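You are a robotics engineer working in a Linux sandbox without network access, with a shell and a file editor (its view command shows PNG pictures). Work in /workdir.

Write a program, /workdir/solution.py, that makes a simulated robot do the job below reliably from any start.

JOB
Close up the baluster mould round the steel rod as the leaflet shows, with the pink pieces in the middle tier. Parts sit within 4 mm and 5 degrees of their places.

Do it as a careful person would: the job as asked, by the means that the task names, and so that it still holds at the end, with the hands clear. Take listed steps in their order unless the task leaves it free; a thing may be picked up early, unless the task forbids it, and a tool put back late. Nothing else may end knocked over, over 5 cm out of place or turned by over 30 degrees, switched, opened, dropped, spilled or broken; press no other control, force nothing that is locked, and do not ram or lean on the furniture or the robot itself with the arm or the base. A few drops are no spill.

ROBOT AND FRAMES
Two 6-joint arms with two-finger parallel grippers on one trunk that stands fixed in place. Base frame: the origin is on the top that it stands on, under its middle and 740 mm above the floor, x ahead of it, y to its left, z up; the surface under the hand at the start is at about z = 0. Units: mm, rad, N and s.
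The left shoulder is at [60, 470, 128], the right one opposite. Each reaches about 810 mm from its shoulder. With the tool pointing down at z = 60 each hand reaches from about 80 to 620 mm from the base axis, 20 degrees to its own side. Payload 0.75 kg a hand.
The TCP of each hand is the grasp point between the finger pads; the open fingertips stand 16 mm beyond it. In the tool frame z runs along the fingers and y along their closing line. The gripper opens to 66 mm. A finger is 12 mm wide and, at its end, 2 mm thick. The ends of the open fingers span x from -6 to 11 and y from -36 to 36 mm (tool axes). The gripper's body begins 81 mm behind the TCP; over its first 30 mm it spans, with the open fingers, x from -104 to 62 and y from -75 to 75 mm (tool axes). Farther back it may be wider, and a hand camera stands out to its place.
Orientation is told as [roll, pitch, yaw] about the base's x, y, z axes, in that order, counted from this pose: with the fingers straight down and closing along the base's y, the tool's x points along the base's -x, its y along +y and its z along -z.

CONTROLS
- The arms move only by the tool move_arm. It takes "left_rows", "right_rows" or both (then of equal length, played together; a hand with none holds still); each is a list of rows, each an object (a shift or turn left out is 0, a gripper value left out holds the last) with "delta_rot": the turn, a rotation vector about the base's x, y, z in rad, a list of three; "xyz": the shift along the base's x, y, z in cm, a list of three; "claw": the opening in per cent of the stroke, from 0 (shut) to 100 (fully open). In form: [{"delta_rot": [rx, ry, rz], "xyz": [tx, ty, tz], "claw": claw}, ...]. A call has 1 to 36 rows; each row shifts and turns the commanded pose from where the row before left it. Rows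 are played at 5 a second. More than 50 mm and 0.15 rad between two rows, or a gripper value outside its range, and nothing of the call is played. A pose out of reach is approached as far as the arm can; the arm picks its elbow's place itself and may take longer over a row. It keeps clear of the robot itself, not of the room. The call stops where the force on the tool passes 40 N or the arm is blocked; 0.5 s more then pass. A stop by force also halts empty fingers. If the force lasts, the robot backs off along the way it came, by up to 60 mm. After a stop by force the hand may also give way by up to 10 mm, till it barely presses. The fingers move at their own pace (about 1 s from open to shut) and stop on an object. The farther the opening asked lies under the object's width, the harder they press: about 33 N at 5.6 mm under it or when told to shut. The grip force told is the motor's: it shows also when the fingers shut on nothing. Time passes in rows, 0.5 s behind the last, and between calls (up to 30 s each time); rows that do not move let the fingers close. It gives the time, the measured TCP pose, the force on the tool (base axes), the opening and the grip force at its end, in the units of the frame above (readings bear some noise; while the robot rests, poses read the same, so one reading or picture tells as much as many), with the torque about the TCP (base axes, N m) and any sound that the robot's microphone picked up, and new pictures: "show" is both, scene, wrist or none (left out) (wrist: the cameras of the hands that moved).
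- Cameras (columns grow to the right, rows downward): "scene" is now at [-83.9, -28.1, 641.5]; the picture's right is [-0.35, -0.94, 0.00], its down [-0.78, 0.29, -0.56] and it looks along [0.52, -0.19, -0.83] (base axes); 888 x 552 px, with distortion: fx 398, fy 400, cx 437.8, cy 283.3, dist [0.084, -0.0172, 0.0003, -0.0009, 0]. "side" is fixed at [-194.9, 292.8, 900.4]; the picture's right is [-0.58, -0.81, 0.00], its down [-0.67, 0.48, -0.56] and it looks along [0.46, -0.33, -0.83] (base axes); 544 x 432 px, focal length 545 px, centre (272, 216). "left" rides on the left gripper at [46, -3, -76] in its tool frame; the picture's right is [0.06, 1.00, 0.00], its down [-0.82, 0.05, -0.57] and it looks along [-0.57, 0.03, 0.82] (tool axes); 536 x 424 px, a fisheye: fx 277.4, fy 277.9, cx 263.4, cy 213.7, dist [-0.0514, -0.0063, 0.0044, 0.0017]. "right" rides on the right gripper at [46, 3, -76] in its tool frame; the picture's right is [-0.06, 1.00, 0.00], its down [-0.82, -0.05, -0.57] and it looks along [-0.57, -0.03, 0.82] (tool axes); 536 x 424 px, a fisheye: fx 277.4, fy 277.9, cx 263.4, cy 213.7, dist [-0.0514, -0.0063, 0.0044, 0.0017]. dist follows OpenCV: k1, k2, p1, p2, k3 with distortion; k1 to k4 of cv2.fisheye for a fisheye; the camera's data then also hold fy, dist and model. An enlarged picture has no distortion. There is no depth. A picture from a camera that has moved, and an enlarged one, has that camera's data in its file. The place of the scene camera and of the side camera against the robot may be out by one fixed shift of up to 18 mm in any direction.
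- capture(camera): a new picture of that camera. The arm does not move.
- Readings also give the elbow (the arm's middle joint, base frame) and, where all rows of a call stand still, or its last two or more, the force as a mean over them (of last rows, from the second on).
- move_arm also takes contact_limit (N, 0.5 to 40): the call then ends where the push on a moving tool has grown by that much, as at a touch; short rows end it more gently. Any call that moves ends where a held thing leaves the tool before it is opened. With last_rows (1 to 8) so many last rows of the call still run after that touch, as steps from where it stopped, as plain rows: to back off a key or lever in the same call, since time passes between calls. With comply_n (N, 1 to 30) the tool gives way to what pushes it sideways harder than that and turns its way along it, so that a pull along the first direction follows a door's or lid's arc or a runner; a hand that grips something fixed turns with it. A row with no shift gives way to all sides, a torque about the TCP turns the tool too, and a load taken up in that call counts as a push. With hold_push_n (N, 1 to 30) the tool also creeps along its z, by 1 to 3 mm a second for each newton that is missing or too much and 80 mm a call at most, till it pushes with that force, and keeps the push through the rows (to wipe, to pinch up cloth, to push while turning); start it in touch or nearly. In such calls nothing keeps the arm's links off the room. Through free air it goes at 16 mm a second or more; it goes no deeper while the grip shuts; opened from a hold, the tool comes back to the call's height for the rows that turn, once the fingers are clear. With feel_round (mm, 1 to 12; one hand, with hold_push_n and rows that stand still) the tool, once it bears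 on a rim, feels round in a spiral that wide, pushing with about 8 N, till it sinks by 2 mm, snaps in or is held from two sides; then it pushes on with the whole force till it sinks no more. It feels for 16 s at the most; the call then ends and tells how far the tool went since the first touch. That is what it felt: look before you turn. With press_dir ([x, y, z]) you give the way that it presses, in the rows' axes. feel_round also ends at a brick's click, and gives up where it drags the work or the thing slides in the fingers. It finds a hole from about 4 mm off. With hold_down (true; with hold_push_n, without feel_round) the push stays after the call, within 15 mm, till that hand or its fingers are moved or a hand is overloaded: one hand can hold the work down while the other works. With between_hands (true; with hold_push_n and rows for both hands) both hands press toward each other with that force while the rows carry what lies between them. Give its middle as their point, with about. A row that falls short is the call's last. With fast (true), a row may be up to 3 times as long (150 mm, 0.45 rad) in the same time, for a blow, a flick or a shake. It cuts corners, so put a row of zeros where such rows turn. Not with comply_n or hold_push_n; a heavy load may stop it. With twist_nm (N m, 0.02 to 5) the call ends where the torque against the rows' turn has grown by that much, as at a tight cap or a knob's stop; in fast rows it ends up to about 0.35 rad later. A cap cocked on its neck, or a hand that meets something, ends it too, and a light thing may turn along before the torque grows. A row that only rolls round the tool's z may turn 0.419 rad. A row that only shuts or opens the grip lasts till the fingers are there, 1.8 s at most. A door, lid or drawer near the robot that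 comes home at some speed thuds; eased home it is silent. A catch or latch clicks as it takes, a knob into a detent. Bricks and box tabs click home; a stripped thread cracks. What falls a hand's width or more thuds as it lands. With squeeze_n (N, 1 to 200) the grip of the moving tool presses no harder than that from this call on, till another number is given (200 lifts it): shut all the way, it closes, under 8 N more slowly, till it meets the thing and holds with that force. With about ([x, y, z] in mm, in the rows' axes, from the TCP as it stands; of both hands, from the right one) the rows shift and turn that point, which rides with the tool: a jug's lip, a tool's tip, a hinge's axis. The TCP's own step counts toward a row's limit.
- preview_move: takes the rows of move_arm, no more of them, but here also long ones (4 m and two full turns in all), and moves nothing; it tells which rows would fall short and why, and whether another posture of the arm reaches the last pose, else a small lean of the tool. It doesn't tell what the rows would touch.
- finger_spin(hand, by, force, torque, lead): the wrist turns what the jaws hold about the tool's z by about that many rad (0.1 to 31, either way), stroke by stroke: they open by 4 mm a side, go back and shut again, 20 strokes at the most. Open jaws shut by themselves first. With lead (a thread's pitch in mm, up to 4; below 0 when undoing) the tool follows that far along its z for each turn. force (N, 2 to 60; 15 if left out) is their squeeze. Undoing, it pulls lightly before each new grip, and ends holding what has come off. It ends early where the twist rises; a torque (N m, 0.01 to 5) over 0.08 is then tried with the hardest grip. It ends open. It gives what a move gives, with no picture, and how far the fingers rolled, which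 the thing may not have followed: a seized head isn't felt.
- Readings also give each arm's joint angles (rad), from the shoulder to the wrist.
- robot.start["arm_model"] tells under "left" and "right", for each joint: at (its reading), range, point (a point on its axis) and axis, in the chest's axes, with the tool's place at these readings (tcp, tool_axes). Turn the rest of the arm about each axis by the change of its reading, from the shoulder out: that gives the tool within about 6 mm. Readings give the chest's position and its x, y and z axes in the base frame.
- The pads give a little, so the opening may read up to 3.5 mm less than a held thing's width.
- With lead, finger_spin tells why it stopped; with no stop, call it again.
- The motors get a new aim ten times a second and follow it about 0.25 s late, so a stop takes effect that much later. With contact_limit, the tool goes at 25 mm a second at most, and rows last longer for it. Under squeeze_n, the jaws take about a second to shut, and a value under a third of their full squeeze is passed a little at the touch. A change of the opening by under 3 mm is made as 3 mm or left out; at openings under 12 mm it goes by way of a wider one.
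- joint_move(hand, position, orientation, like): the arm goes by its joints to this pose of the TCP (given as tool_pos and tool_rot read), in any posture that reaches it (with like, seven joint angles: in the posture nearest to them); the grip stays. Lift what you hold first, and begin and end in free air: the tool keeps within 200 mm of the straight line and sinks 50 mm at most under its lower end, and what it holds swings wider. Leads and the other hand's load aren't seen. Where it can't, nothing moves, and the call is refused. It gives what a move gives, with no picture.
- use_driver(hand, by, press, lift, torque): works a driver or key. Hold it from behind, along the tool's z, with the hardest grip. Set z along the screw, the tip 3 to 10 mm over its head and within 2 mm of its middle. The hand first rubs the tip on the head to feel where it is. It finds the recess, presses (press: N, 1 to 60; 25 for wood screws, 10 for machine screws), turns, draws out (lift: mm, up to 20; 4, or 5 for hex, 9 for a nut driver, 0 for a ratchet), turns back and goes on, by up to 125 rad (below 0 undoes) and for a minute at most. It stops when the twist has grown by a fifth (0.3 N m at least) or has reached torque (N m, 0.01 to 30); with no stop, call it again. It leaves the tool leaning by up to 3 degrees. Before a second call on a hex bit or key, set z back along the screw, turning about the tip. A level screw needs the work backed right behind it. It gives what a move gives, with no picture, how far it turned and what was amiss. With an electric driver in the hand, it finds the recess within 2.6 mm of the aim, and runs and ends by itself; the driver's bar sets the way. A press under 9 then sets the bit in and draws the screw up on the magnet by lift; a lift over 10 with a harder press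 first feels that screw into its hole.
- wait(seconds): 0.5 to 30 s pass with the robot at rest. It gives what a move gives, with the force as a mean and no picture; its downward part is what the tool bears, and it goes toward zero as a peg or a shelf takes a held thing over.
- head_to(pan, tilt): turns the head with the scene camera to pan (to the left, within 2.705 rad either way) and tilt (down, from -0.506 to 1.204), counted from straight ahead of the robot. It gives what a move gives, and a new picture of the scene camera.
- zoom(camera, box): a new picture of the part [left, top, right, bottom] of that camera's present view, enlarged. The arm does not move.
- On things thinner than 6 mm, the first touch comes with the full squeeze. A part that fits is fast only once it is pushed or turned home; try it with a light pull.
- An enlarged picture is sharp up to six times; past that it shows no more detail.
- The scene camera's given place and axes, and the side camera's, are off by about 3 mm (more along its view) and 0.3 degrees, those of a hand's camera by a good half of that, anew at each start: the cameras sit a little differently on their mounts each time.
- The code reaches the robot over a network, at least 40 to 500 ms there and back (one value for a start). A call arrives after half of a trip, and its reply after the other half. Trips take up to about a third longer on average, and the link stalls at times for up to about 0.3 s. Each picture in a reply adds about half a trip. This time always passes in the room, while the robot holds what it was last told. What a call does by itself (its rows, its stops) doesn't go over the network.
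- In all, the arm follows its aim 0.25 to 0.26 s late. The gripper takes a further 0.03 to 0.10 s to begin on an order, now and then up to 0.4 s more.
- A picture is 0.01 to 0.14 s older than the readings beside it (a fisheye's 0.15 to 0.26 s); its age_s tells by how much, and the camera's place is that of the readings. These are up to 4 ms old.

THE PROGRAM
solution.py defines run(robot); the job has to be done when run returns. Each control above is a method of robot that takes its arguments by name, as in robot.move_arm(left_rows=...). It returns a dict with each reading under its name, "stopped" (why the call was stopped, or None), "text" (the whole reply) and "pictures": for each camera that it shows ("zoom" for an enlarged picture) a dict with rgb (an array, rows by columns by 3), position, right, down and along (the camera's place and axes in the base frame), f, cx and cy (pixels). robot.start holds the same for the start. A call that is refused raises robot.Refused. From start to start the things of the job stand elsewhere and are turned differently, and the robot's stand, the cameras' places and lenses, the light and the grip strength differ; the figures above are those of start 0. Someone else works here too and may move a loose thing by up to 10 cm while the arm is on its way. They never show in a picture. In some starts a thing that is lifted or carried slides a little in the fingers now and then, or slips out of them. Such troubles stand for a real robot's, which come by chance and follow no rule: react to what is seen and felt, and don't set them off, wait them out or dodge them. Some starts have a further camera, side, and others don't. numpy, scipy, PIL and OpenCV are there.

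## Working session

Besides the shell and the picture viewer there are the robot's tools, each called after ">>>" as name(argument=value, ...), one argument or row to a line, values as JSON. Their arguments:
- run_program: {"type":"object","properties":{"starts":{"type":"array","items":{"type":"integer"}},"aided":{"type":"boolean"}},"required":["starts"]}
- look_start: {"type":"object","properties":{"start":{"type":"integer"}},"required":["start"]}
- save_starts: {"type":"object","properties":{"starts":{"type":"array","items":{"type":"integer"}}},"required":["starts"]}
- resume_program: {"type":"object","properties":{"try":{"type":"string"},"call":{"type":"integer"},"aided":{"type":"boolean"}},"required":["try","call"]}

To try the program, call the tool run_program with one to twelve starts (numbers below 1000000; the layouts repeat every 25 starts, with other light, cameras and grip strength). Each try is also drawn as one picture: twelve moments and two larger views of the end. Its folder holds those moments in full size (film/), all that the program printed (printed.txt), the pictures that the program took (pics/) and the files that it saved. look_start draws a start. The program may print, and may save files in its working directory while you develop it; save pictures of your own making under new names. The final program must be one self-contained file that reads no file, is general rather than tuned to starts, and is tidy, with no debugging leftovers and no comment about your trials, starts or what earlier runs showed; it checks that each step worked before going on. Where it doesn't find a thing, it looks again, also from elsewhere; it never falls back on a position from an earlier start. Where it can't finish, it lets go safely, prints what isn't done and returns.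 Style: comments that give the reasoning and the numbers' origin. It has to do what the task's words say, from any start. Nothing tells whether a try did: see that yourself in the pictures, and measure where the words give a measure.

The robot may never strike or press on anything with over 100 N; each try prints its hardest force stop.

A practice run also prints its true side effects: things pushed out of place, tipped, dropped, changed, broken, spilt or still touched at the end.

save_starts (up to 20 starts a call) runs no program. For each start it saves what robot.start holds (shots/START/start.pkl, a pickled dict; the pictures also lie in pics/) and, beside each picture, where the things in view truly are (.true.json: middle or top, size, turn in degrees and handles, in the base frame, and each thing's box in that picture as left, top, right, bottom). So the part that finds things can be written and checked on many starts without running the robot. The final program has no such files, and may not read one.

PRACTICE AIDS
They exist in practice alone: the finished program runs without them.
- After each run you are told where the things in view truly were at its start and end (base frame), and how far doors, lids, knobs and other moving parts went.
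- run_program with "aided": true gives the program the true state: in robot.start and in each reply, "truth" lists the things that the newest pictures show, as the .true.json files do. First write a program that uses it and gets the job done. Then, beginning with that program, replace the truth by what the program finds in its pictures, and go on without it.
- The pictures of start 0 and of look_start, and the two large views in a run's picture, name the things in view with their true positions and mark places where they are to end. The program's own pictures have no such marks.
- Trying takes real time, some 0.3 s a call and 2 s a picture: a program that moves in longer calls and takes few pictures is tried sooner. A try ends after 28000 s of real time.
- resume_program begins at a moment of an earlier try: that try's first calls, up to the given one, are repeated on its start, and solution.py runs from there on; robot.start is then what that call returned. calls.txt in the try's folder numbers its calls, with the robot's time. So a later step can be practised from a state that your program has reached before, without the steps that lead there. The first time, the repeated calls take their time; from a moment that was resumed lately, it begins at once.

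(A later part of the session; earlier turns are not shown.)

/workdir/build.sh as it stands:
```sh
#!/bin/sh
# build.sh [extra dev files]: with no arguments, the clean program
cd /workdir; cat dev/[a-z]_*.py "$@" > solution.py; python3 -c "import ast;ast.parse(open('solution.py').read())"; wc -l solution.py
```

```bash
cd /workdir; cat dev/e_arm.py; cat dev/hooks.py
```

```text
class Setback(Exception):
    """Something went wrong that a fresh look and another try may mend."""


def claw(gap):
    return float(np.clip(gap / 0.66, 0, 100))


def rows_through(poses):
    steps = [between(a, b) for a, b in zip(poses, poses[1:])]
    return [{"xyz": (step[:3] / 10).tolist(), "delta_rot": step[3:].tolist()} for step in steps]


def sag(q):
    """What shoulder and elbow must be led by (rad) to bear the arm's weight; a fit to commands and readings."""
    upper, fore = np.sin(q[1]), np.sin(q[1] + q[2])
    return np.array([0, -14 * upper - 9 * fore, -8 * fore, 0, 0, 0]) * 1e-3


class Friction:
    """How far each joint trails its command beyond its sag: `middle` plus or minus `half`, by the way it last slid.

    Both drift with posture and load, so a small Kalman filter per joint follows them.
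    """

    HALF = np.array([2.5, 15, 6, 1.5, 2, 1]) * 1e-3  # rad, from slow steps to and fro
    NOISE = np.array([1.5, 2, 2.2, 3, 2.5, 3.5]) * 1e-3

    def __init__(self):
        self.state = np.c_[np.zeros(6), self.HALF]
        self.doubt = np.array([np.diag([0.008, 0.35 * h]) ** 2 for h in self.HALF])

    def lead(self, way):
        return self.state[:, 0] + way * self.state[:, 1]

    def unsettle(self, middle, half=0.0):
        self.doubt[:, 0, 0] += np.square(middle)
        self.doubt[:, 1, 1] += np.square(half * self.HALF)

    def learn(self, way, lag, travel):
        self.unsettle(0.0008 + 0.02 * np.minimum(travel, 0.3), 0.04 + 0.5 * np.minimum(travel, 0.3))
        for j in np.flatnonzero(way):
            h = np.array([1.0, way[j]])
            gain = self.doubt[j] @ h / (h @ self.doubt[j] @ h + self.NOISE[j] ** 2)
            self.state[j] += gain * np.clip(lag[j] - h @ self.state[j], -0.025, 0.025)  # more is an obstacle
            self.doubt[j] -= np.outer(gain, h @ self.doubt[j])
        self.state[:, 1] = np.clip(self.state[:, 1], 0.2 * self.HALF, 2.2 * self.HALF)


class Arm:
    """One arm. `read` is the tool's pose by the motors, `true` the same corrected by the last pictures."""

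    def __init__(self, robot, side):
        self.robot, self.side = robot, side
        self.chain = Chain(robot.start, side)
        self.friction = Friction()
        self.load = None  # the part in the fingers
        self.held, self.width = np.eye(4), 0  # its pose in the tool frame, and the opening when it was gripped
        self.error = np.zeros(6)
        self.note(robot.start)
        self.command = self.chain.forward(self.q + sag(self.q))
        self.grey = table_grey(robot.start["pictures"][side]["rgb"])

    def note(self, reply):
        turn = Rotation.from_euler("xyz", reply[self.side + "_tool_rot"]).as_matrix()
        self.read = pose(reply[self.side + "_tool_pos"], turn @ FINGERS_DOWN)
        self.q = self.chain.inverse(self.read)
        self.opening = reply[self.side + "_opening"]
        self.reply = reply

    @property
    def true(self):
        return self.corrected(self.read)

    def corrected(self, read):
        return nudged(read, self.error, read[:3, 3])

    def to_read(self, true):
        return nudged(true, -self.error, true[:3, 3])

    def is_at(self, true):
        self.error = between(self.read, true)

    def play(self, commands, gap=None):
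        """Send the commanded joint angles as rows; a step too long for one row is split."""
        poses = [self.command]
        for goal in map(self.chain.forward, commands):
            last, step = poses[-1], between(poses[-1], goal)
            count = int(max(norm(step[:3]) / 48, norm(step[3:]) / 0.145)) + 1
            poses += [blend(last, goal, (k + 1) / count) for k in range(count)]
        for at in range(0, len(poses) - 1, 36):
            rows = rows_through(poses[at:at + 37])
            if gap is not None:
                rows[0]["claw"] = claw(gap)
            self.send(rows, poses[at + len(rows)])

    def can_follow(self, postures):
        """Ask the robot, which also knows where the arm would meet its own body."""
        legs = zip([self.q] + postures, postures)
        path = np.concatenate([np.linspace(a, b, 36 // len(postures) + 1)[1:] for a, b in legs])
        rows = rows_through([self.command] + [self.chain.forward(q) for q in path])
        try:
            return "fall short" not in self.robot.preview_move(**{self.side + "_rows": rows})["text"]
        except self.robot.Refused:  # over two full turns in all
            return False

    def send(self, rows, command, **options):
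        """One call, whose rows end at `command`. A stop, a row out of reach or a lost part ends what was planned."""
        reply = self.robot.move_arm(**{self.side + "_rows": rows}, **options)
        self.note(reply)
        self.command = command
        short = "out of reach" in reply["text"]
        if reply["stopped"] or short:  # the robot then counts on from where the arm is
            self.command = self.read if reply["stopped"] else self.chain.forward(self.led(self.q, 0))
        if self.load:
            self.load.T = self.true @ self.held
            if self.opening < 0.7 * self.width:
                self.load = None
                raise Setback("it left the fingers")
        if reply["stopped"] or short:
            raise Setback(reply["stopped"] or f"the {self.side} arm can't reach there")
        return reply

    def led(self, q, way):
        return q + sag(q) + self.friction.lead(way)

    def follow(self, path, gap=None, learn=True):
        """Go through the joint angles of `path`, leading each joint by its sag and friction."""
        began, last, way, commands = self.q, self.q, np.zeros(6), []
        for q in path:
            moving = abs(q - last) > 0.0005
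            way = np.where(moving, np.sign(q - last), way)
            last = np.where(moving, q, last)
            commands.append(self.led(q, way))
        peak = commands[-1]
        # A joint left at the edge of its friction band creeps on; nearer the middle it stays put.
        self.play(commands + [peak, peak, self.led(path[-1], 0.3 * way)], gap)
        if learn:
            self.friction.learn(way, peak - sag(self.q) - self.q, abs(self.q - began))

    def joints(self, true, near=np.zeros(6)):
        return self.chain.inverse(self.to_read(true), near)

    def line(self, true, pace):
        """Joint angles along the straight way to a pose, `pace` mm a row."""
        start, path = self.true, [self.q]
        step = between(start, true)
        count = int(max(norm(step[:3]), 250 * norm(step[3:])) / pace) + 1
        for k in range(count):
            path.append(self.joints(blend(start, true, (k + 1) / count), path[-1]))
        if min(map(self.chain.slack, path[1:])) < min(self.chain.slack(self.q), 0) - 0.02:
            raise Setback(f"the {self.side} arm can't reach there")
        return path[1:]

    def sweep(self, postures, gap=None):
        """Go by the joints through `postures`: 28 mm or 0.13 rad a row, with a pause that keeps each corner."""
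        path = [self.q]
        for q in postures:
            step = between(self.chain.forward(path[-1]), self.chain.forward(q))
            count = int(max(norm(step[:3]) / 28, abs(q - path[-1]).max() / 0.13, abs(q - path[-1])[0] / 0.07)) + 1
            path += list(np.linspace(path[-1], q, count + 1)[1:]) + [q]
        self.follow(path[1:], gap)
        if abs(self.q - postures[-1]).max() > 0.15:
            raise Setback(f"the {self.side} arm fell short of its goal")

    def miss(self, true, point=(0, 0, 16)):
        """How far a point of the tool frame (mm) and the tool's turn (degrees) are from a pose."""
        return norm(apply(true, point) - apply(self.true, point)), np.degrees(norm(between(self.true, true)[3:]))

    def move(self, true, within=2.0, pace=20, point=(0, 0, 16), tries=3):
        """Go straight to a pose, and correct till the readings have `point` that near its goal."""
        for _ in range(tries):
            self.follow(self.line(true, pace))
            shift, turn = self.miss(true, point)
            if shift > 25:  # friction leaves 15 mm at the most
                raise Setback(f"something holds the {self.side} arm back")
            # Friction reads as up to 11 N upward; with more, the hand stands on something and mustn't press on.
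            if (shift < within and turn < 0.3 + 0.3 * within) or self.reply[self.side + "_ft_force"][2] > 13:
                return

    def wriggle(self, true, sway, point):
        """Go to a pose while `point` circles twice, up to `sway` mm wide. At 1.6 s a circle the arm keeps up."""
        share = np.arange(1, 19) / 18
        angle = 4.5 * np.pi * share
        circle = sway * np.minimum(1, 5 * np.minimum(share, 1 - share)) * np.array([np.cos(angle), np.sin(angle)])
        path = self.q + np.minimum(1, 1.8 * share)[:, None] * (self.joints(true, self.q) - self.q)
        self.follow(path + circle.T @ self.chain.swaying(self.q, point), learn=False)

    def grip(self, gap):
        self.send([{"claw": claw(gap)}, {}], self.command)

    def take(self, plan):
        """Shut the fingers on a part. The opening tells whether they have it as planned."""
        self.grip(0)
        shut = self.opening
        if not plan.way.width[0] < shut < plan.way.width[1]:
            self.grip(plan.way.gap)
            raise Setback(f"the fingers shut to {shut} mm on the {plan.part.name}")
        self.load, self.held, self.width = plan.part, inv(self.true) @ plan.part.T, shut
        aside = (self.held @ plan.grasp)[1, 3]  # the pads centre it, to within the 1.5 mm that their camera is off
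        self.held[1, 3] -= aside - np.clip(aside, -1.5, 1.5)
        self.friction.unsettle(0.004)

    def let_go(self, wider=9):
        """First the spring is taken out of the joints, so that the hand doesn't jump."""
        self.play([self.led(self.q, 0)] * 2)
        self.load = None
        self.grip(self.opening + wider)
        self.friction.unsettle(0.004)

    def sink(self):
        """Straight down till the load touches something: the last resort before letting go."""
        with suppress(Setback):
            drop = -self.load.bottom - 10
            path = [shifted(self.command, UP * z) for z in np.linspace(0, drop, 31)]
            self.send(rows_through(path), path[-1], contact_limit=12)

    def draw_back(self):
        self.move(self.true @ pose((0, 0, -50)), 8, pace=6, tries=1)

    def bodies(self, hand=None, opening=None):
        """The hand at this pose and its forearm, as things that hide others."""
        if hand is None:
            hand, opening = self.true, self.opening
        elbow, wrist = self.chain.links(self.joints(hand))
        turn = Rotation.align_vectors([elbow - wrist], [UP])[0].as_matrix()
        return [(Hand(opening), hand), (Forearm, pose(wrist, turn))]

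    def view(self, picture):
        return View(picture, self.true @ inv(self.read), self.grey)

    def look(self):
        return self.view(self.send([{}], self.command, show="wrist")["pictures"][self.side])




# ---- development hooks
from PIL import Image
import warnings; warnings.simplefilter('ignore')
import time as _time, pickle, traceback
_REC=open('rec.pkl','wb')
np.set_printoptions(precision=1,suppress=True,linewidth=200)
def ps(T): return f"{T[:3,3]} r{np.degrees(Rotation.from_matrix(T[:3,:3]).as_euler('ZYX')[::-1])}"
def dd(A,B): return between(A,B)*[1,1,1,57.3,57.3,57.3]
_LOG=open('log.txt','w'); _N=[0]; _J=[None]; _S={'settles':[],'fit':None,'plan':None,'fits':None}
def log(*a): _print(f"[{_N[0]} t{max(a_.reply['time_s'] for a_ in _J[0].arms):.0f}]" if _J[0] else '',*a,file=_LOG,flush=True)
_print=print
def print(*a,**k): _print(*a,**k); log('PRINT',*a)
def overlay(view,items,others):
    im=view.rgb.copy()
    for shape,T in items:
        e=Edges(view,shape,T,[o for o in others+items if o[1] is not T],apply(T,shape.middle))
        if not len(e.pixels): continue
        off,st=e.peaks(4); ok=(st*np.exp(-.5*off**2)).max(1)>0.4
        for p,o in zip(e.pixels,ok): cv2.circle(im,tuple(np.round(p*16).astype(int)),9,(0,255,0) if o else (255,0,0),-1,cv2.LINE_AA,4)
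    return im
def wrapm(cls,name):
    def deco(f):
        old=getattr(cls,name); setattr(cls,name,lambda self,*a,**k: f(old,self,*a,**k))
    return deco
_T0=_time.time(); CAP=4500
class Capped(Exception): pass
class Counting:
    def __init__(s,r): s._r=r; s.start=r.start; s.Refused=r.Refused
    def __getattr__(s,n):
        f=getattr(s._r,n)
        def g(**k):
            if _time.time()-_T0>CAP: raise Capped()
            _N[0]+=1; r=f(**k)
            if n in('move_arm','wait'): pickle.dump((_N[0],n,k,{a:b for a,b in r.items() if a not in('pictures',)},[a.command for a in _J[0].arms]),_REC); _REC.flush()
            if r.get('sound'): log('SOUND',r['sound'])
            return r
        return g
SHAPES=dict(WHITE=WHITE,PINK=PINK,FRAME=FRAME,PLATE=PLATE,BASE=BASE,SPOUT=SPOUT,ROD=ROD,HOLDER=HOLDER,LEAFLET=LEAFLET)
class _P(pickle.Pickler):
    def persistent_id(s,o):
        if isinstance(o,Counting): return 'robot'
        if isinstance(o,Shape): return next(k for k,v in SHAPES.items() if v is o)
def _flat(o): return {k:v for k,v in o.__dict__.items()}
def checkpoint(job,extra=None):
    """state as plain data"""
    nm=lambda p:(p.name,next(k for k,v in SHAPES.items() if v is p.shape),p.T)
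    strip=lambda pic:{k:(v[:,:,:]*0 if k=='rgb' else v) for k,v in pic.items()}
    d=dict(n=_N[0],lists={k:[nm(p) for p in getattr(job,k)] for k in('others','loose','stack')},extra=extra,
           head=dict(frame=job.head.frame,home=job.head.home,angles=job.head.angles,grey=job.head.grey,picture=strip(job.head.picture),first=strip(job.head.first)),
           arms=[dict(fr=_flat(a.friction),chain=_flat(a.chain),load=job.loose.index(a.load) if a.load else None,own={k:({x:y for x,y in v.items() if x!='pictures'} if k=='reply' else v) for k,v in a.__dict__.items() if k not in('robot','chain','friction','load')}) for a in job.arms])
    import gzip; pickle.dump(d,gzip.open(f'cp{_N[0]:04d}.gz','wb',1))
def restore(robot,path):
    import gzip; d=pickle.load(gzip.open(path)); job=object.__new__(Job); r=Counting(robot); _N[0]=d['n']
    def mk(c,a): o=object.__new__(c); o.__dict__.update(a); return o
    job.head=mk(Head,dict(d['head'],robot=r)); job.arms=[mk(Arm,dict(a['own'],robot=r,chain=mk(Chain,a['chain']),friction=mk(Friction,a['fr']))) for a in d['arms']]
    for k,v in d['lists'].items(): setattr(job,k,[Part(n,SHAPES[s],T) for n,s,T in v])
    for a,x in zip(job.arms,d['arms']): a.load=None if x['load'] is None else job.loose[x['load']]
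    job.plan=None; _J[0]=job; return job,d['extra']
@wrapm(Job,'__init__')
def _(old,self,robot): old(self,Counting(robot)); _J[0]=self
@wrapm(Job,'take_stock')
def _(old,self,*a):
    try: old(self,*a)
    finally: log('STOCK',' | '.join(f"{t.name} {t.T[:3,3]} {np.degrees(yaw_of(t.T)):.0f}"+(f" TILT {t.T[2,:3]}" if tilt_of(t.T)>2 and t.shape is not LEAFLET else '') for t in self.others+self.loose+self.stack[:1]))
@wrapm(Job,'choose')
def _(old,self,step,failed):
    checkpoint(self); t0=_time.process_time(); r=old(self,step,failed); log(f'  choose {_time.process_time()-t0:.1f}s'); return r
@wrapm(Job,'rehearse')
def _(old,self,plan):
    r=old(self,plan)
    if not r: log('  REHEARSE failed',plan.arm.side,f'{plan.cost:.1f}')
    return r
@wrapm(Job,'trace')
def _(old,self,part):
    old(self,part); log('TRACE',part.name,'stack' if part in self.stack else 'loose' if part in self.loose else 'lost',ps(part.T))
@wrapm(Job,'still_there')
def _(old,self,part):
    _S['fits']=None; r=old(self,part); f=_S['fits']
    if f and (not r or f[0].support<0.68): log('  there?',part.name,r,f'{f[0].support:.2f}/{f[0].count}')
    return r
_refine=refine
def refine(*a,**k): r=_refine(*a,**k); _S['fits']=r[1]; return r
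@wrapm(Job,'settle')
def _(old,self,arm,wrist,scene,free,marks,*a):
    r=old(self,arm,wrist,scene,free,marks,*a); _S['settles'].append((r,wrist,scene,list(free),list(marks),_S['fits'],arm.true,{t:t.T for t in self.things})); return r
def _sight(old,self,arm,*a,**k):
    _S['settles']=[]; t0=_time.process_time(); part=a[0] if isinstance(a[0],Part) else arm.load
    try: return old(self,arm,*a,**k)
    finally:
      if _S['settles']:
        (merit,own,found,hand),wrist,scene,free,marks,fits,before,poses=max(_S['settles'],key=lambda s:s[0][0]); T=found[part]; cpu=_time.process_time()-t0
        B=lambda ts:[(t.shape,found.get(t,poses[t])) for t in ts]
        a=overlay(scene,B(free),B([t for t in poses if t not in free])+arm.bodies(hand,arm.opening))
        b=overlay(wrist.moved(hand@inv(before)),B(free+marks),B([t for t in poses if t not in free+marks])+[(Hand(arm.opening,()),hand)])
        o=np.zeros((max(a.shape[0],b.shape[0]),a.shape[1]+b.shape[1],3),np.uint8); o[:a.shape[0],:a.shape[1]]=a; o[:b.shape[0],a.shape[1]:]=b
        Image.fromarray(o).save(f'o{_N[0]:04d}.jpg',quality=85)
        p=_S['plan']; F=_S['fit']; extra=''
        if arm.load:
            extra=f"in{dd(p.grasp,inv(T)@hand)}"
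            if F is not None:
                S=F.seat()@F.turn; f=corners(part.shape).mean(0); extra+=f" OFF{apply(T,f)-apply(S,f)}{dd(S,T)[3:]}"+''.join(f" n{(found[t]-poses[t])[:2,3]}" for t in free[1:])
        elif F is not None: S=F.seat()@p.turn; f=corners(part.shape).mean(0); extra=f'REST{apply(T,f)-apply(S,f)}{dd(S,T)[3:]}'
        elif p is not None: extra=f"off{dd(T@p.grasp,hand)} moved{dd(poses[part],T)[[0,1,5]]}"
        log(f"  see x{len(_S['settles'])} {cpu:.1f}s m{merit:.2f}",' '.join(f'{f.support*100:.0f}/{f.count}' for f in fits),'dh',dd(before,hand),extra)
wrapm(Job,'sight_loose')(_sight); wrapm(Job,'sight_held')(_sight)
@wrapm(Arm,'move')
def _(old,self,true,*a,**k):
    n=_N[0]; r=old(self,true,*a,**k); log('  move',_N[0]-n,np.round(self.miss(true,k.get('point',(0,0,16))),1)); return r
@wrapm(Arm,'wriggle')
def _(old,self,true,sway,point):
    r=old(self,true,sway,point); F=_S['fit']; S=F.seat()@F.turn; f=apply(S,corners(F.shape).mean(0))
    log(f'  wrig {sway:.1f} aim',apply(true,point)-f,'got',apply(self.true,point)-f,dd(true,self.true)[3:],'F',np.round(self.reply[self.side+'_ft_force'])); return r
@wrapm(Arm,'grip')
def _(old,self,*a,**k): old(self,*a,**k); log('  grip',self.opening)
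@wrapm(Job,'travel')
def _(old,self,arm,goal,*a,**k):
    old(self,arm,goal,*a,**k); log('  travel',arm.side,'miss',dd(arm.chain.forward(goal),arm.read)[:3],'q',np.round(arm.q,2).tolist())
@wrapm(Job,'pick')
def _(old,self,plan):
    _S['plan']=plan; _S['fit']=None; G=plan.grasp
    log('PICK' if plan.step else f'SHIFT to {ps(plan.seat)}',plan.part.name,plan.arm.side,f"lean{np.degrees(np.arccos(-G[2,2])):.0f}{'u' if G[2,0]>0 else 'd'} cost{plan.cost:.1f}",ps(plan.start),'entry',plan.entry); old(self,plan)
@wrapm(Fitting,'carry_out')
def _(old,self):
    p=self.plan; job=self.job; _S['fit']=self; _S['plan']=p
    checkpoint(job,dict(arm=job.arms.index(p.arm),part=job.loose.index(p.part),rest=(p.grasp,p.start,p.seat,p.turn,p.entry))); log('PLACE',self.step.name)
    try: old(self)
    finally: _S['fit']=None
    f=corners(self.shape).mean(0); S=job.seat(self.step)@p.turn
    log('PLACED',self.step.name,apply(p.part.T,f)-apply(S,f),dd(S,p.part.T)[3:])
_search=search
def search(view,shape,guess,*a):
    r=_search(view,shape,guess,*a)
    if _S.get('finding'): log('   cand',shape.colour,ps(guess),'->',f'{r[0].support:.2f}/{r[0].count}',ps(r[0].T))
    return r
@wrapm(Job,'find')
def _(old,self,*a,**k):
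    _S['finding']=True
    try: return old(self,*a,**k)
    finally: _S['finding']=False
_run=run
def run(robot):
    t0=_time.time()
    try: _run(robot)
    except Capped: pass
    except Exception as e: log(traceback.format_exc()); _print('CRASH',repr(e)[:200])
    finally: print('left',len(_J[0].steps_left),'calls',_N[0],'real',round(_time.time()-t0),'cpu',round(_time.process_time()))
```

```bash
cd /workdir; ./build.sh dev/hooks.py
```

```text
2043 solution.py
```

>>> run_program(
  starts=[62,59,78,26,30,31,32,50],
)

```text
start 62: the program ran to its end; ended at 927 s after 475 calls; force stops 0; side effects: none; picture: runs/020_start62/film.png
truly, at the start (base frame, mm): steel rod middle [519.0, 301.0, 101.0], turned -57.0 degrees; white mould piece middle [183.0, 202.0, 25.0], turned -80.0 degrees; white mould piece middle [388.0, 397.0, 25.0], turned 86.0 degrees; blue frame middle [237.0, -109.0, 8.0], turned 177.0 degrees; pink mould piece middle [162.0, 327.0, 25.0], turned -59.0 degrees; pink mould piece middle [415.0, 272.0, 25.0], turned 77.0 degrees; blue frame middle [125.0, -277.0, 8.0], turned 35.0 degrees; white mould piece middle [312.0, 234.0, 25.0], turned -106.0 degrees; white mould piece middle [305.0, 399.0, 25.0], turned 90.0 degrees; green top plate middle [423.0, -130.0, 10.0], turned 94.0 degrees; pouring spout middle [550.0, -304.0, 19.0], turned -155.0 degrees; rod holder middle [519.0, 301.0, 18.0], turned -57.0 degrees
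truly, at the end (base frame, mm): steel rod middle [318.0, 48.0, 105.0], turned -120.0 degrees; white mould piece middle [299.0, 49.0, 155.0], turned 91.0 degrees; white mould piece middle [298.0, 50.0, 55.0], turned 90.0 degrees; blue frame middle [321.0, 49.0, 80.0], turned 91.0 degrees; pink mould piece middle [299.0, 49.0, 105.0], turned 91.0 degrees; pink mould piece middle [343.0, 50.0, 105.0], turned -89.0 degrees; blue frame middle [320.0, 49.0, 130.0], turned -89.0 degrees; white mould piece middle [342.0, 50.0, 55.0], turned -90.0 degrees; white mould piece middle [343.0, 49.0, 155.0], turned -89.0 degrees; green top plate middle [320.0, 48.0, 182.0], turned 91.0 degrees; pouring spout middle [320.0, 48.0, 201.0], turned 172.0 degrees; rod holder middle [524.0, 301.0, 18.0], turned -57.0 degrees
the mould is closed
left 0 calls 475 real 1694 cpu 223

start 59: the program ran to its end; ended at 213 s after 207 calls; force stops 0; side effects: none; picture: runs/020_start59/film.png
truly, at the start (base frame, mm): steel rod middle [548.0, 170.0, 101.0], turned -77.0 degrees; white mould piece middle [140.0, 17.0, 25.0], turned -122.0 degrees; white mould piece middle [427.0, 197.0, 25.0], turned 89.0 degrees; blue frame middle [129.0, -151.0, 8.0], turned 18.0 degrees; pink mould piece middle [109.0, 208.0, 25.0], turned -82.0 degrees; pink mould piece middle [454.0, -3.0, 25.0], turned 118.0 degrees; blue frame middle [264.0, -339.0, 8.0], turned -156.0 degrees; white mould piece middle [255.0, 111.0, 25.0], turned -89.0 degrees; white mould piece middle [302.0, 237.0, 25.0], turned 100.0 degrees; green top plate middle [458.0, -303.0, 10.0], turned -90.0 degrees; pouring spout middle [526.0, -564.0, 19.0], turned 113.0 degrees; leaflet middle [658.0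, -173.0, 133.0], turned -92.0 degrees; rod holder middle [548.0, 170.0, 18.0], turned -77.0 degrees
truly, at the end (base frame, mm): steel rod middle [569.0, 69.0, 4.0], turned -12.0 degrees; white mould piece middle [140.0, 17.0, 25.0], turned -122.0 degrees; white mould piece middle [427.0, 197.0, 25.0], turned 89.0 degrees; blue frame middle [129.0, -151.0, 8.0], turned 18.0 degrees; pink mould piece middle [109.0, 208.0, 25.0], turned -82.0 degrees; pink mould piece middle [454.0, -3.0, 25.0], turned 118.0 degrees; blue frame middle [264.0, -339.0, 8.0], turned -156.0 degrees; white mould piece middle [255.0, 111.0, 25.0], turned -89.0 degrees; white mould piece middle [302.0, 237.0, 25.0], turned 100.0 degrees; green top plate middle [458.0, -303.0, 10.0], turned -90.0 degrees; pouring spout middle [526.0, -564.0, 19.0], turned 113.0 degrees
setback: the rod isn't seen in the fingers
setback: something holds the left arm back
setback: it left the fingers
setback: no arm can take the rod
setback: no arm can take the rod
setback: no arm can take the rod
setback: no arm can take the rod
setback: no arm can take the rod
not done: rod, far half of tier 1, near half of tier 1, lower frame, far half of tier 2, near half of tier 2, upper frame, far half of tier 3, near half of tier 3, top plate, spout
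left 11 calls 207 real 531 cpu 82

start 78: the program ran to its end; ended at 820 s after 453 calls; force stops 0; side effects: none; picture: runs/020_start78/film.png
truly, at the start (base frame, mm): steel rod middle [508.0, 132.0, 101.0], turned -99.0 degrees; white mould piece middle [107.0, -35.0, 25.0], turned -117.0 degrees; white mould piece middle [404.0, 202.0, 25.0], turned 60.0 degrees; blue frame middle [128.0, -229.0, 8.0], turned -121.0 degrees; pink mould piece middle [113.0, 227.0, 25.0], turned -108.0 degrees; pink mould piece middle [352.0, 63.0, 25.0], turned 78.0 degrees; blue frame middle [371.0, -465.0, 8.0], turned -66.0 degrees; white mould piece middle [190.0, 89.0, 25.0], turned -105.0 degrees; white mould piece middle [309.0, 245.0, 25.0], turned 83.0 degrees; green top plate middle [459.0, -196.0, 10.0], turned -103.0 degrees; pouring spout middle [612.0, -468.0, 19.0], turned -38.0 degrees; rod holder middle [508.0, 132.0, 18.0], turned -99.0 degrees; leaflet middle [664.0, -128.0, 133.0], turned -87.0 degrees
truly, at the end (base frame, mm): steel rod middle [320.0, -100.0, 105.0], turned -120.0 degrees; white mould piece middle [342.0, -100.0, 55.0], turned -89.0 degrees; white mould piece middle [298.0, -100.0, 55.0], turned 91.0 degrees; blue frame middle [320.0, -100.0, 130.0], turned -90.0 degrees; pink mould piece middle [342.0, -100.0, 105.0], turned -90.0 degrees; pink mould piece middle [299.0, -100.0, 105.0], turned 90.0 degrees; blue frame middle [321.0, -100.0, 80.0], turned -90.0 degrees; white mould piece middle [341.0, -99.0, 155.0], turned -89.0 degrees; white mould piece middle [297.0, -100.0, 155.0], turned 91.0 degrees; green top plate middle [320.0, -99.0, 182.0], turned -89.0 degrees; pouring spout middle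 [319.0, -99.0, 201.0], turned 48.0 degrees
the mould is closed
left 0 calls 453 real 1513 cpu 183

start 26: the program ran to its end; ended at 977 s after 488 calls; force stops 0; side effects: none; picture: runs/020_start26/film.png
truly, at the start (base frame, mm): steel rod middle [531.0, 145.0, 101.0], turned -71.0 degrees; white mould piece middle [168.0, 84.0, 25.0], turned -98.0 degrees; white mould piece middle [422.0, 208.0, 25.0], turned 91.0 degrees; blue frame middle [96.0, -181.0, 8.0], turned 99.0 degrees; pink mould piece middle [255.0, 258.0, 25.0], turned -73.0 degrees; pink mould piece middle [372.0, 75.0, 25.0], turned 127.0 degrees; blue frame middle [320.0, -508.0, 8.0], turned 53.0 degrees; white mould piece middle [245.0, 80.0, 25.0], turned -87.0 degrees; white mould piece middle [341.0, 251.0, 25.0], turned 94.0 degrees; green top plate middle [469.0, -285.0, 10.0], turned -94.0 degrees; pouring spout middle [554.0, -529.0, 19.0], turned -34.0 degrees; leaflet middle [647.0, -154.0, 133.0], turned -88.0 degrees; rod holder middle [531.0, 145.0, 18.0], turned -71.0 degrees
truly, at the end (base frame, mm): steel rod middle [320.0, -100.0, 105.0], turned -87.0 degrees; white mould piece middle [342.0, -101.0, 155.0], turned -89.0 degrees; white mould piece middle [297.0, -101.0, 55.0], turned 90.0 degrees; blue frame middle [320.0, -102.0, 130.0], turned 91.0 degrees; pink mould piece middle [342.0, -101.0, 105.0], turned -89.0 degrees; pink mould piece middle [298.0, -102.0, 105.0], turned 91.0 degrees; blue frame middle [320.0, -101.0, 80.0], turned 91.0 degrees; white mould piece middle [341.0, -100.0, 55.0], turned -90.0 degrees; white mould piece middle [298.0, -102.0, 155.0], turned 91.0 degrees; green top plate middle [319.0, -102.0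, 182.0], turned -89.0 degrees; pouring spout middle [320.0, -102.0, 201.0], turned 26.0 degrees
the mould is closed
left 0 calls 488 real 1692 cpu 199

start 30: the program ran to its end; ended at 889 s after 482 calls; force stops 0; side effects: none; picture: runs/020_start30/film.png
truly, at the start (base frame, mm): steel rod middle [501.0, 258.0, 101.0], turned -68.0 degrees; white mould piece middle [166.0, 153.0, 25.0], turned -102.0 degrees; white mould piece middle [398.0, 342.0, 25.0], turned 78.0 degrees; blue frame middle [488.0, -39.0, 8.0], turned 89.0 degrees; pink mould piece middle [173.0, 301.0, 25.0], turned -101.0 degrees; pink mould piece middle [449.0, 145.0, 25.0], turned 89.0 degrees; blue frame middle [260.0, -379.0, 8.0], turned -90.0 degrees; white mould piece middle [322.0, 202.0, 25.0], turned -88.0 degrees; white mould piece middle [316.0, 376.0, 25.0], turned 100.0 degrees; green top plate middle [447.0, -276.0, 10.0], turned -31.0 degrees; pouring spout middle [428.0, -415.0, 19.0], turned -145.0 degrees; rod holder middle [501.0, 258.0, 18.0], turned -68.0 degrees; leaflet middle [662.0, 49.0, 133.0], turned -89.0 degrees
truly, at the end (base frame, mm): steel rod middle [320.0, 0.0, 105.0], turned -89.0 degrees; white mould piece middle [342.0, 0.0, 155.0], turned -89.0 degrees; white mould piece middle [299.0, 0.0, 55.0], turned 90.0 degrees; blue frame middle [321.0, 1.0, 80.0], turned 91.0 degrees; pink mould piece middle [299.0, 0.0, 105.0], turned 90.0 degrees; pink mould piece middle [343.0, 1.0, 105.0], turned -90.0 degrees; blue frame middle [321.0, 0.0, 130.0], turned -89.0 degrees; white mould piece middle [343.0, 1.0, 55.0], turned -90.0 degrees; white mould piece middle [298.0, -1.0, 155.0], turned 91.0 degrees; green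 top plate middle [319.0, -1.0, 182.0], turned -89.0 degrees; pouring spout middle [319.0, -1.0, 201.0], turned 155.0 degrees; rod holder middle [501.0, 258.0, 18.0], turned -68.0 degrees
setback: the frame isn't where it should be
the mould is closed
left 0 calls 482 real 1628 cpu 231

start 31: the program ran to its end; ended at 1003 s after 492 calls; force stops 0; side effects: none; picture: runs/020_start31/film.png
truly, at the start (base frame, mm): steel rod middle [504.0, 141.0, 101.0], turned -100.0 degrees; white mould piece middle [186.0, -25.0, 25.0], turned -86.0 degrees; white mould piece middle [398.0, 254.0, 25.0], turned 113.0 degrees; blue frame middle [97.0, -212.0, 8.0], turned -66.0 degrees; pink mould piece middle [116.0, 159.0, 25.0], turned -107.0 degrees; pink mould piece middle [509.0, 15.0, 25.0], turned 99.0 degrees; blue frame middle [246.0, -441.0, 8.0], turned -175.0 degrees; white mould piece middle [259.0, 103.0, 25.0], turned -117.0 degrees; white mould piece middle [316.0, 254.0, 25.0], turned 87.0 degrees; green top plate middle [436.0, -271.0, 10.0], turned -175.0 degrees; pouring spout middle [362.0, -555.0, 19.0], turned 155.0 degrees; rod holder middle [504.0, 141.0, 18.0], turned -100.0 degrees; leaflet middle [663.0, -11.0, 133.0], turned -90.0 degrees
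truly, at the end (base frame, mm): steel rod middle [320.0, -100.0, 105.0], turned -120.0 degrees; white mould piece middle [342.0, -99.0, 55.0], turned -90.0 degrees; white mould piece middle [298.0, -99.0, 155.0], turned 91.0 degrees; blue frame middle [320.0, -98.0, 130.0], turned -89.0 degrees; pink mould piece middle [342.0, -98.0, 105.0], turned -90.0 degrees; pink mould piece middle [298.0, -99.0, 105.0], turned 91.0 degrees; blue frame middle [320.0, -99.0, 80.0], turned 90.0 degrees; white mould piece middle [341.0, -98.0, 155.0], turned -89.0 degrees; white mould piece middle [298.0, -99.0, 55.0], turned 90.0 degrees; green top plate middle [319.0, -98.0, 182.0], turned -89.0 degrees; pouring spout middle [318.0, -99.0, 201.0], turned 156.0 degrees
setback: it left the fingers
the mould is closed
left 0 calls 492 real 1691 cpu 221

start 32: the program ran to its end; ended at 909 s after 498 calls; force stops 0; side effects: none; picture: runs/020_start32/film.png
truly, at the start (base frame, mm): steel rod middle [515.0, 188.0, 101.0], turned -113.0 degrees; white mould piece middle [186.0, 6.0, 25.0], turned -97.0 degrees; white mould piece middle [419.0, 203.0, 25.0], turned 95.0 degrees; blue frame middle [93.0, -231.0, 8.0], turned -70.0 degrees; pink mould piece middle [113.0, 232.0, 25.0], turned -77.0 degrees; pink mould piece middle [391.0, 74.0, 25.0], turned 97.0 degrees; blue frame middle [257.0, -457.0, 8.0], turned 121.0 degrees; white mould piece middle [307.0, 94.0, 25.0], turned -66.0 degrees; white mould piece middle [310.0, 242.0, 25.0], turned 91.0 degrees; green top plate middle [550.0, -457.0, 10.0], turned 179.0 degrees; pouring spout middle [397.0, -595.0, 19.0], turned 123.0 degrees; rod holder middle [515.0, 188.0, 18.0], turned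 -113.0 degrees; leaflet middle [623.0, -91.0, 133.0], turned -95.0 degrees
truly, at the end (base frame, mm): steel rod middle [320.0, -100.0, 105.0], turned -120.0 degrees; white mould piece middle [342.0, -100.0, 55.0], turned -90.0 degrees; white mould piece middle [298.0, -100.0, 55.0], turned 90.0 degrees; blue frame middle [320.0, -101.0, 130.0], turned -89.0 degrees; pink mould piece middle [343.0, -101.0, 105.0], turned -89.0 degrees; pink mould piece middle [299.0, -101.0, 105.0], turned 91.0 degrees; blue frame middle [321.0, -100.0, 80.0], turned 91.0 degrees; white mould piece middle [342.0, -100.0, 155.0], turned -90.0 degrees; white mould piece middle [298.0, -101.0, 155.0], turned 90.0 degrees; green top plate middle [319.0, -100.0, 182.0], turned -90.0 degrees; pouring spout middle [320.0, -100.0, 201.0], turned 129.0 degrees; rod holder middle [515.0, 188.0, 18.0], turned -113.0 degrees
setback: the white half isn't where it should be
the mould is closed
left 0 calls 498 real 1701 cpu 233

start 50: the program ran to its end; ended at 937 s after 492 calls; force stops 0; side effects: none; picture: runs/020_start50/film.png
truly, at the start (base frame, mm): steel rod middle [453.0, 177.0, 101.0], turned -101.0 degrees; white mould piece middle [126.0, -16.0, 25.0], turned -124.0 degrees; white mould piece middle [362.0, 252.0, 25.0], turned 79.0 degrees; blue frame middle [97.0, -261.0, 8.0], turned -132.0 degrees; pink mould piece middle [173.0, 273.0, 25.0], turned -91.0 degrees; pink mould piece middle [339.0, 100.0, 25.0], turned 127.0 degrees; blue frame middle [213.0, -545.0, 8.0], turned -95.0 degrees; white mould piece middle [227.0, 89.0, 25.0], turned -92.0 degrees; white mould piece middle [268.0, 248.0, 25.0], turned 95.0 degrees; green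 top plate middle [391.0, -278.0, 10.0], turned 15.0 degrees; pouring spout middle [346.0, -411.0, 19.0], turned 145.0 degrees; rod holder middle [453.0, 177.0, 18.0], turned -101.0 degrees; leaflet middle [615.0, -54.0, 133.0], turned -88.0 degrees
truly, at the end (base frame, mm): steel rod middle [270.0, -100.0, 105.0], turned -117.0 degrees; white mould piece middle [293.0, -100.0, 55.0], turned -90.0 degrees; white mould piece middle [249.0, -100.0, 55.0], turned 90.0 degrees; blue frame middle [271.0, -101.0, 130.0], turned 91.0 degrees; pink mould piece middle [293.0, -100.0, 105.0], turned -89.0 degrees; pink mould piece middle [250.0, -101.0, 105.0], turned 91.0 degrees; blue frame middle [271.0, -100.0, 80.0], turned -89.0 degrees; white mould piece middle [293.0, -101.0, 155.0], turned -90.0 degrees; white mould piece middle [249.0, -101.0, 155.0], turned 90.0 degrees; green top plate middle [271.0, -101.0, 182.0], turned 90.0 degrees; pouring spout middle [270.0, -100.0, 201.0], turned 147.0 degrees; rod holder middle [447.0, 178.0, 18.0], turned -101.0 degrees; drying plaster roundel middle [630.0, 450.0, 13.0], turned -90.0 degrees
the mould is closed
left 0 calls 492 real 1707 cpu 214
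```

```bash
cd /workdir; grep -v "cand " runs/020_start59/log.txt | cut -c1-260 | head -80; ls runs/020_start59 | head -50
```

```text
[16 t14] STOCK leaflet [ 554.4 -164.4   -0. ] -90 | rod holder [537.7 177.7  -0.4] 13 | white half [112.   35.7  -0.6] -122 | white half [313.4 248.1  -1.1] 100 | white half [223.9 117.6  -0.9] -89 | white half [439.2 203.8  -0.9] 90 | pink half [463.6  15.2  
[28 t14]   choose 2.4s
[28 t14] PICK rod left lean40d cost1.7 [537.7 177.7   5.6] r[-0.1  0.1 73.1] entry (0, 0, 58)
[29 t41]   travel left miss [-0.5  0.6 -2.3] q [-0.22, 0.92, 0.64, -0.69, 1.63, 1.62]
[31 t42]   see x11 2.5s m0.79 83/179 70/196 87/154 82/297 dh [-8.8  6.8  2.6 -1.9 -0.1 -0.9] off[ 4.6 53.4 57.7 -1.2  0.2 -0.9] moved[ 0.3  0.1 -0. ]
[32 t47]   move 1 [1.7 0.2]
[34 t47]   see x11 2.4s m0.76 75/184 61/196 91/134 85/192 dh [ 0.4  0.4 -0.  -0.1  0.1  0.2] off[ 5.4 19.5 24.3 -0.3  0.3  0.1] moved[ 0. -0. -0.]
[37 t55]   move 3 [3.3 0.5]
[39 t56]   see x1 0.2s m0.82 81/148 75/194 92/125 87/167 dh [ 0.3 -0.7  0.1  0.1  0.   0.2] off[-0.1 -0.3 -3.   0.4  0.4 -0.1] moved[-0.2 -0.1  0. ]
[42 t60]   move 3 [4.  0.2]
[43 t62]   grip 7.0
[44 t64]   move 1 [1.  0.3]
[46 t65]   see x5 1.3s m0.47 68/165 32/222 dh [-2.5  1.  -3.5 -0.3  0.7  0. ] in[ 0.3 -2.7 -2.4  1.2 -0.   0.1]
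[46 t65] PRINT setback: the rod isn't seen in the fingers
[47 t72]   travel left miss [-0.9 -0.8  4. ] q [0.0, -0.16, 1.56, -0.0, 1.72, -0.0]
[48 t72]   there? rod holder False 0.04/180
[60 t72] STOCK leaflet [ 554.4 -164.4   -0. ] -90 | rod holder [528.1 186.5  -0.3] 10 | white half [112.   35.7  -0.6] -122 | white half [313.4 248.1  -1.1] 100 | white half [223.9 117.6  -0.9] -89 | white half [439.2 203.8  -0.9] 90 | pink half [463.6  15.2  
[60 t72] PLACE rod
[61 t82]   travel left miss [-1.5 -1.6 -5.9] q [-0.95, 1.04, 0.42, -0.62, 1.41, 1.14]
[63 t83]   see x7 2.0s m0.73 70/163 60/214 92/233 dh [ 3.2  0.   0.9  0.8  1.6 -0.3] in[-0.9 -3.1 -2.2  0.4 -1.6 -0.2] OFF[-4.8  0.1 51.5][-0.4  2.7 -0.1]
[64 t87] PRINT setback: something holds the left arm back
[65 t94]   travel left miss [ 1.7  2.7 -6.3] q [0.0, -0.13, 1.58, 0.01, 1.72, 0.0]
[77 t94] STOCK leaflet [ 554.4 -164.4   -0. ] -90 | rod holder [528.1 186.5  -0.3] 10 | white half [112.   35.7  -0.6] -122 | white half [313.4 248.1  -1.1] 100 | white half [223.9 117.6  -0.9] -89 | white half [439.2 203.8  -0.9] 90 | pink half [463.6  15.2  
[78 t102]   travel left miss [-1.7  0.9  3.6] q [-0.33, 0.93, 0.58, -0.63, 1.57, 1.51]
[80 t102]   see x5 1.3s m0.58 71/178 50/219 dh [-10.3  -0.5 -19.5  -0.1  -2.2  -0.1] in[ 0.  -2.   5.  -0.7 -0.6 -0. ]
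[83 t106]   see x5 1.3s m0.40 66/202 18/236 dh [ 2.6  6.3  4.7 -2.1 -1.1 -0.1] in[10.1 -0.7  8.9 -7.   9.3 -1.3]
[85 t114]   move 1 [6.8 1. ]
[86 t121]   travel left miss [ 3.8 -1.1  8.3] q [-0.03, -0.12, 1.52, 0.03, 1.76, -0.0]
[98 t121]   there? rod False 0.02/194
[100 t121]   there? rod False 0.04/196
[119 t121] STOCK leaflet [ 554.4 -164.4   -0. ] -90 | rod holder [528.1 186.5  -0.3] 10 | white half [112.   35.7  -0.6] -122 | white half [313.4 248.1  -1.1] 100 | white half [223.9 117.6  -0.9] -89 | white half [439.2 203.8  -0.9] 90 | pink half [463.6  15.2
[120 t121]   choose 5.8s
[120 t121] PICK rod left lean66u cost9.9 [520.9 -11.   -6.5] r[ 74.5 -58.6 176.4] entry (0, 0, 58)
[121 t151]   travel left miss [5.1 9.4 2.3] q [-0.54, 0.69, 1.2, -0.24, 0.71, 1.59]
[123 t152]   see x11 2.6s m0.64 37/229 76/190 73/110 91/81 dh [ 9.1  4.  19.6 -0.4 -0.7  1.1] off[-9.3 46.5 81.9 -4.  -0.2 -1.3] moved[ 3.9 -1.6  3.2]
[125 t158]   move 2 [1.7 0.3]
[127 t159]   see x11 2.5s m0.67 44/210 77/160 75/43 87/116 dh [2.5 1.4 0.6 0.6 0.4 0.1] off[-10.2  14.3  27.6   1.1   0.1   0.6] moved[-1.1 -0.2 -0.4]
[130 t166]   move 3 [3.5 0.5]
[132 t167]   see x11 2.3s m0.61 28/154 86/130 34/25 93/111 dh [-0.3 -0.3  0.1  0.7  0.8  0.6] off[ 6.  -3.   8.1  2.6  0.8 -4.8] moved[ 5.3 -1.3  5.4]
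[135 t174]   move 3 [9.  0.6]
[136 t175]   grip 6.3
[137 t178] PRINT setback: it left the fingers
[138 t181]   move 1 [9.1 0.9]
[139 t187]   travel left miss [ 3.3 -2.6 11.4] q [-0.03, -0.13, 1.51, 0.02, 1.77, -0.03]
[151 t187] TRACE rod lost [311.1 -92.9  10. ] r[  0.    0.  -89.8]
[153 t187]   there? rod False 0.05/196
[155 t187] STOCK leaflet [ 554.4 -164.4   -0. ] -90 | rod holder [528.1 186.5  -0.3] 10 | white half [112.   35.7  -0.6] -122 | white half [313.4 248.1  -1.1] 100 | white half [223.9 117.6  -0.9] -89 | white half [439.2 203.8  -0.9] 90 | pink half [463.6  15.2
[155 t187] PRINT setback: no arm can take the rod
[168 t187] STOCK leaflet [ 554.4 -164.4   -0. ] -90 | rod holder [528.1 186.5  -0.3] 10 | white half [112.   35.7  -0.6] -122 | white half [313.4 248.1  -1.1] 100 | white half [223.9 117.6  -0.9] -89 | white half [439.2 203.8  -0.9] 90 | pink half [463.6  15.2
[168 t187] PRINT setback: no arm can take the rod
[181 t187] STOCK leaflet [ 554.4 -164.4   -0. ] -90 | rod holder [528.1 186.5  -0.3] 10 | white half [112.   35.7  -0.6] -122 | white half [313.4 248.1  -1.1] 100 | white half [223.9 117.6  -0.9] -89 | white half [439.2 203.8  -0.9] 90 | pink half [463.6  15.2
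[181 t187] PRINT setback: no arm can take the rod
[194 t187] STOCK leaflet [ 554.4 -164.4   -0. ] -90 | rod holder [528.1 186.5  -0.3] 10 | white half [112.   35.7  -0.6] -122 | white half [313.4 248.1  -1.1] 100 | white half [223.9 117.6  -0.9] -89 | white half [439.2 203.8  -0.9] 90 | pink half [463.6  15.2
[194 t187] PRINT setback: no arm can take the rod
[207 t187] STOCK leaflet [ 554.4 -164.4   -0. ] -90 | rod holder [528.1 186.5  -0.3] 10 | white half [112.   35.7  -0.6] -122 | white half [313.4 248.1  -1.1] 100 | white half [223.9 117.6  -0.9] -89 | white half [439.2 203.8  -0.9] 90 | pink half [463.6  15.2
[207 t187] PRINT setback: no arm can take the rod
[207 t187] PRINT not done: rod, far half of tier 1, near half of tier 1, lower frame, far half of tier 2, near half of tier 2, upper frame, far half of tier 3, near half of tier 3, top plate, spout
[207 t187] PRINT left 11 calls 207 real 531 cpu 82
calls.txt
cp0027.gz
cp0060.gz
cp0119.gz
cp0155.gz
cp0168.gz
cp0181.gz
cp0194.gz
cp0207.gz
film
film.png
log.txt
o0031.jpg
o0034.jpg
o0039.jpg
o0046.jpg
o0063.jpg
o0080.jpg
o0083.jpg
o0123.jpg
o0127.jpg
o0132.jpg
pics
printed.txt
rec.pkl
solution.py
```

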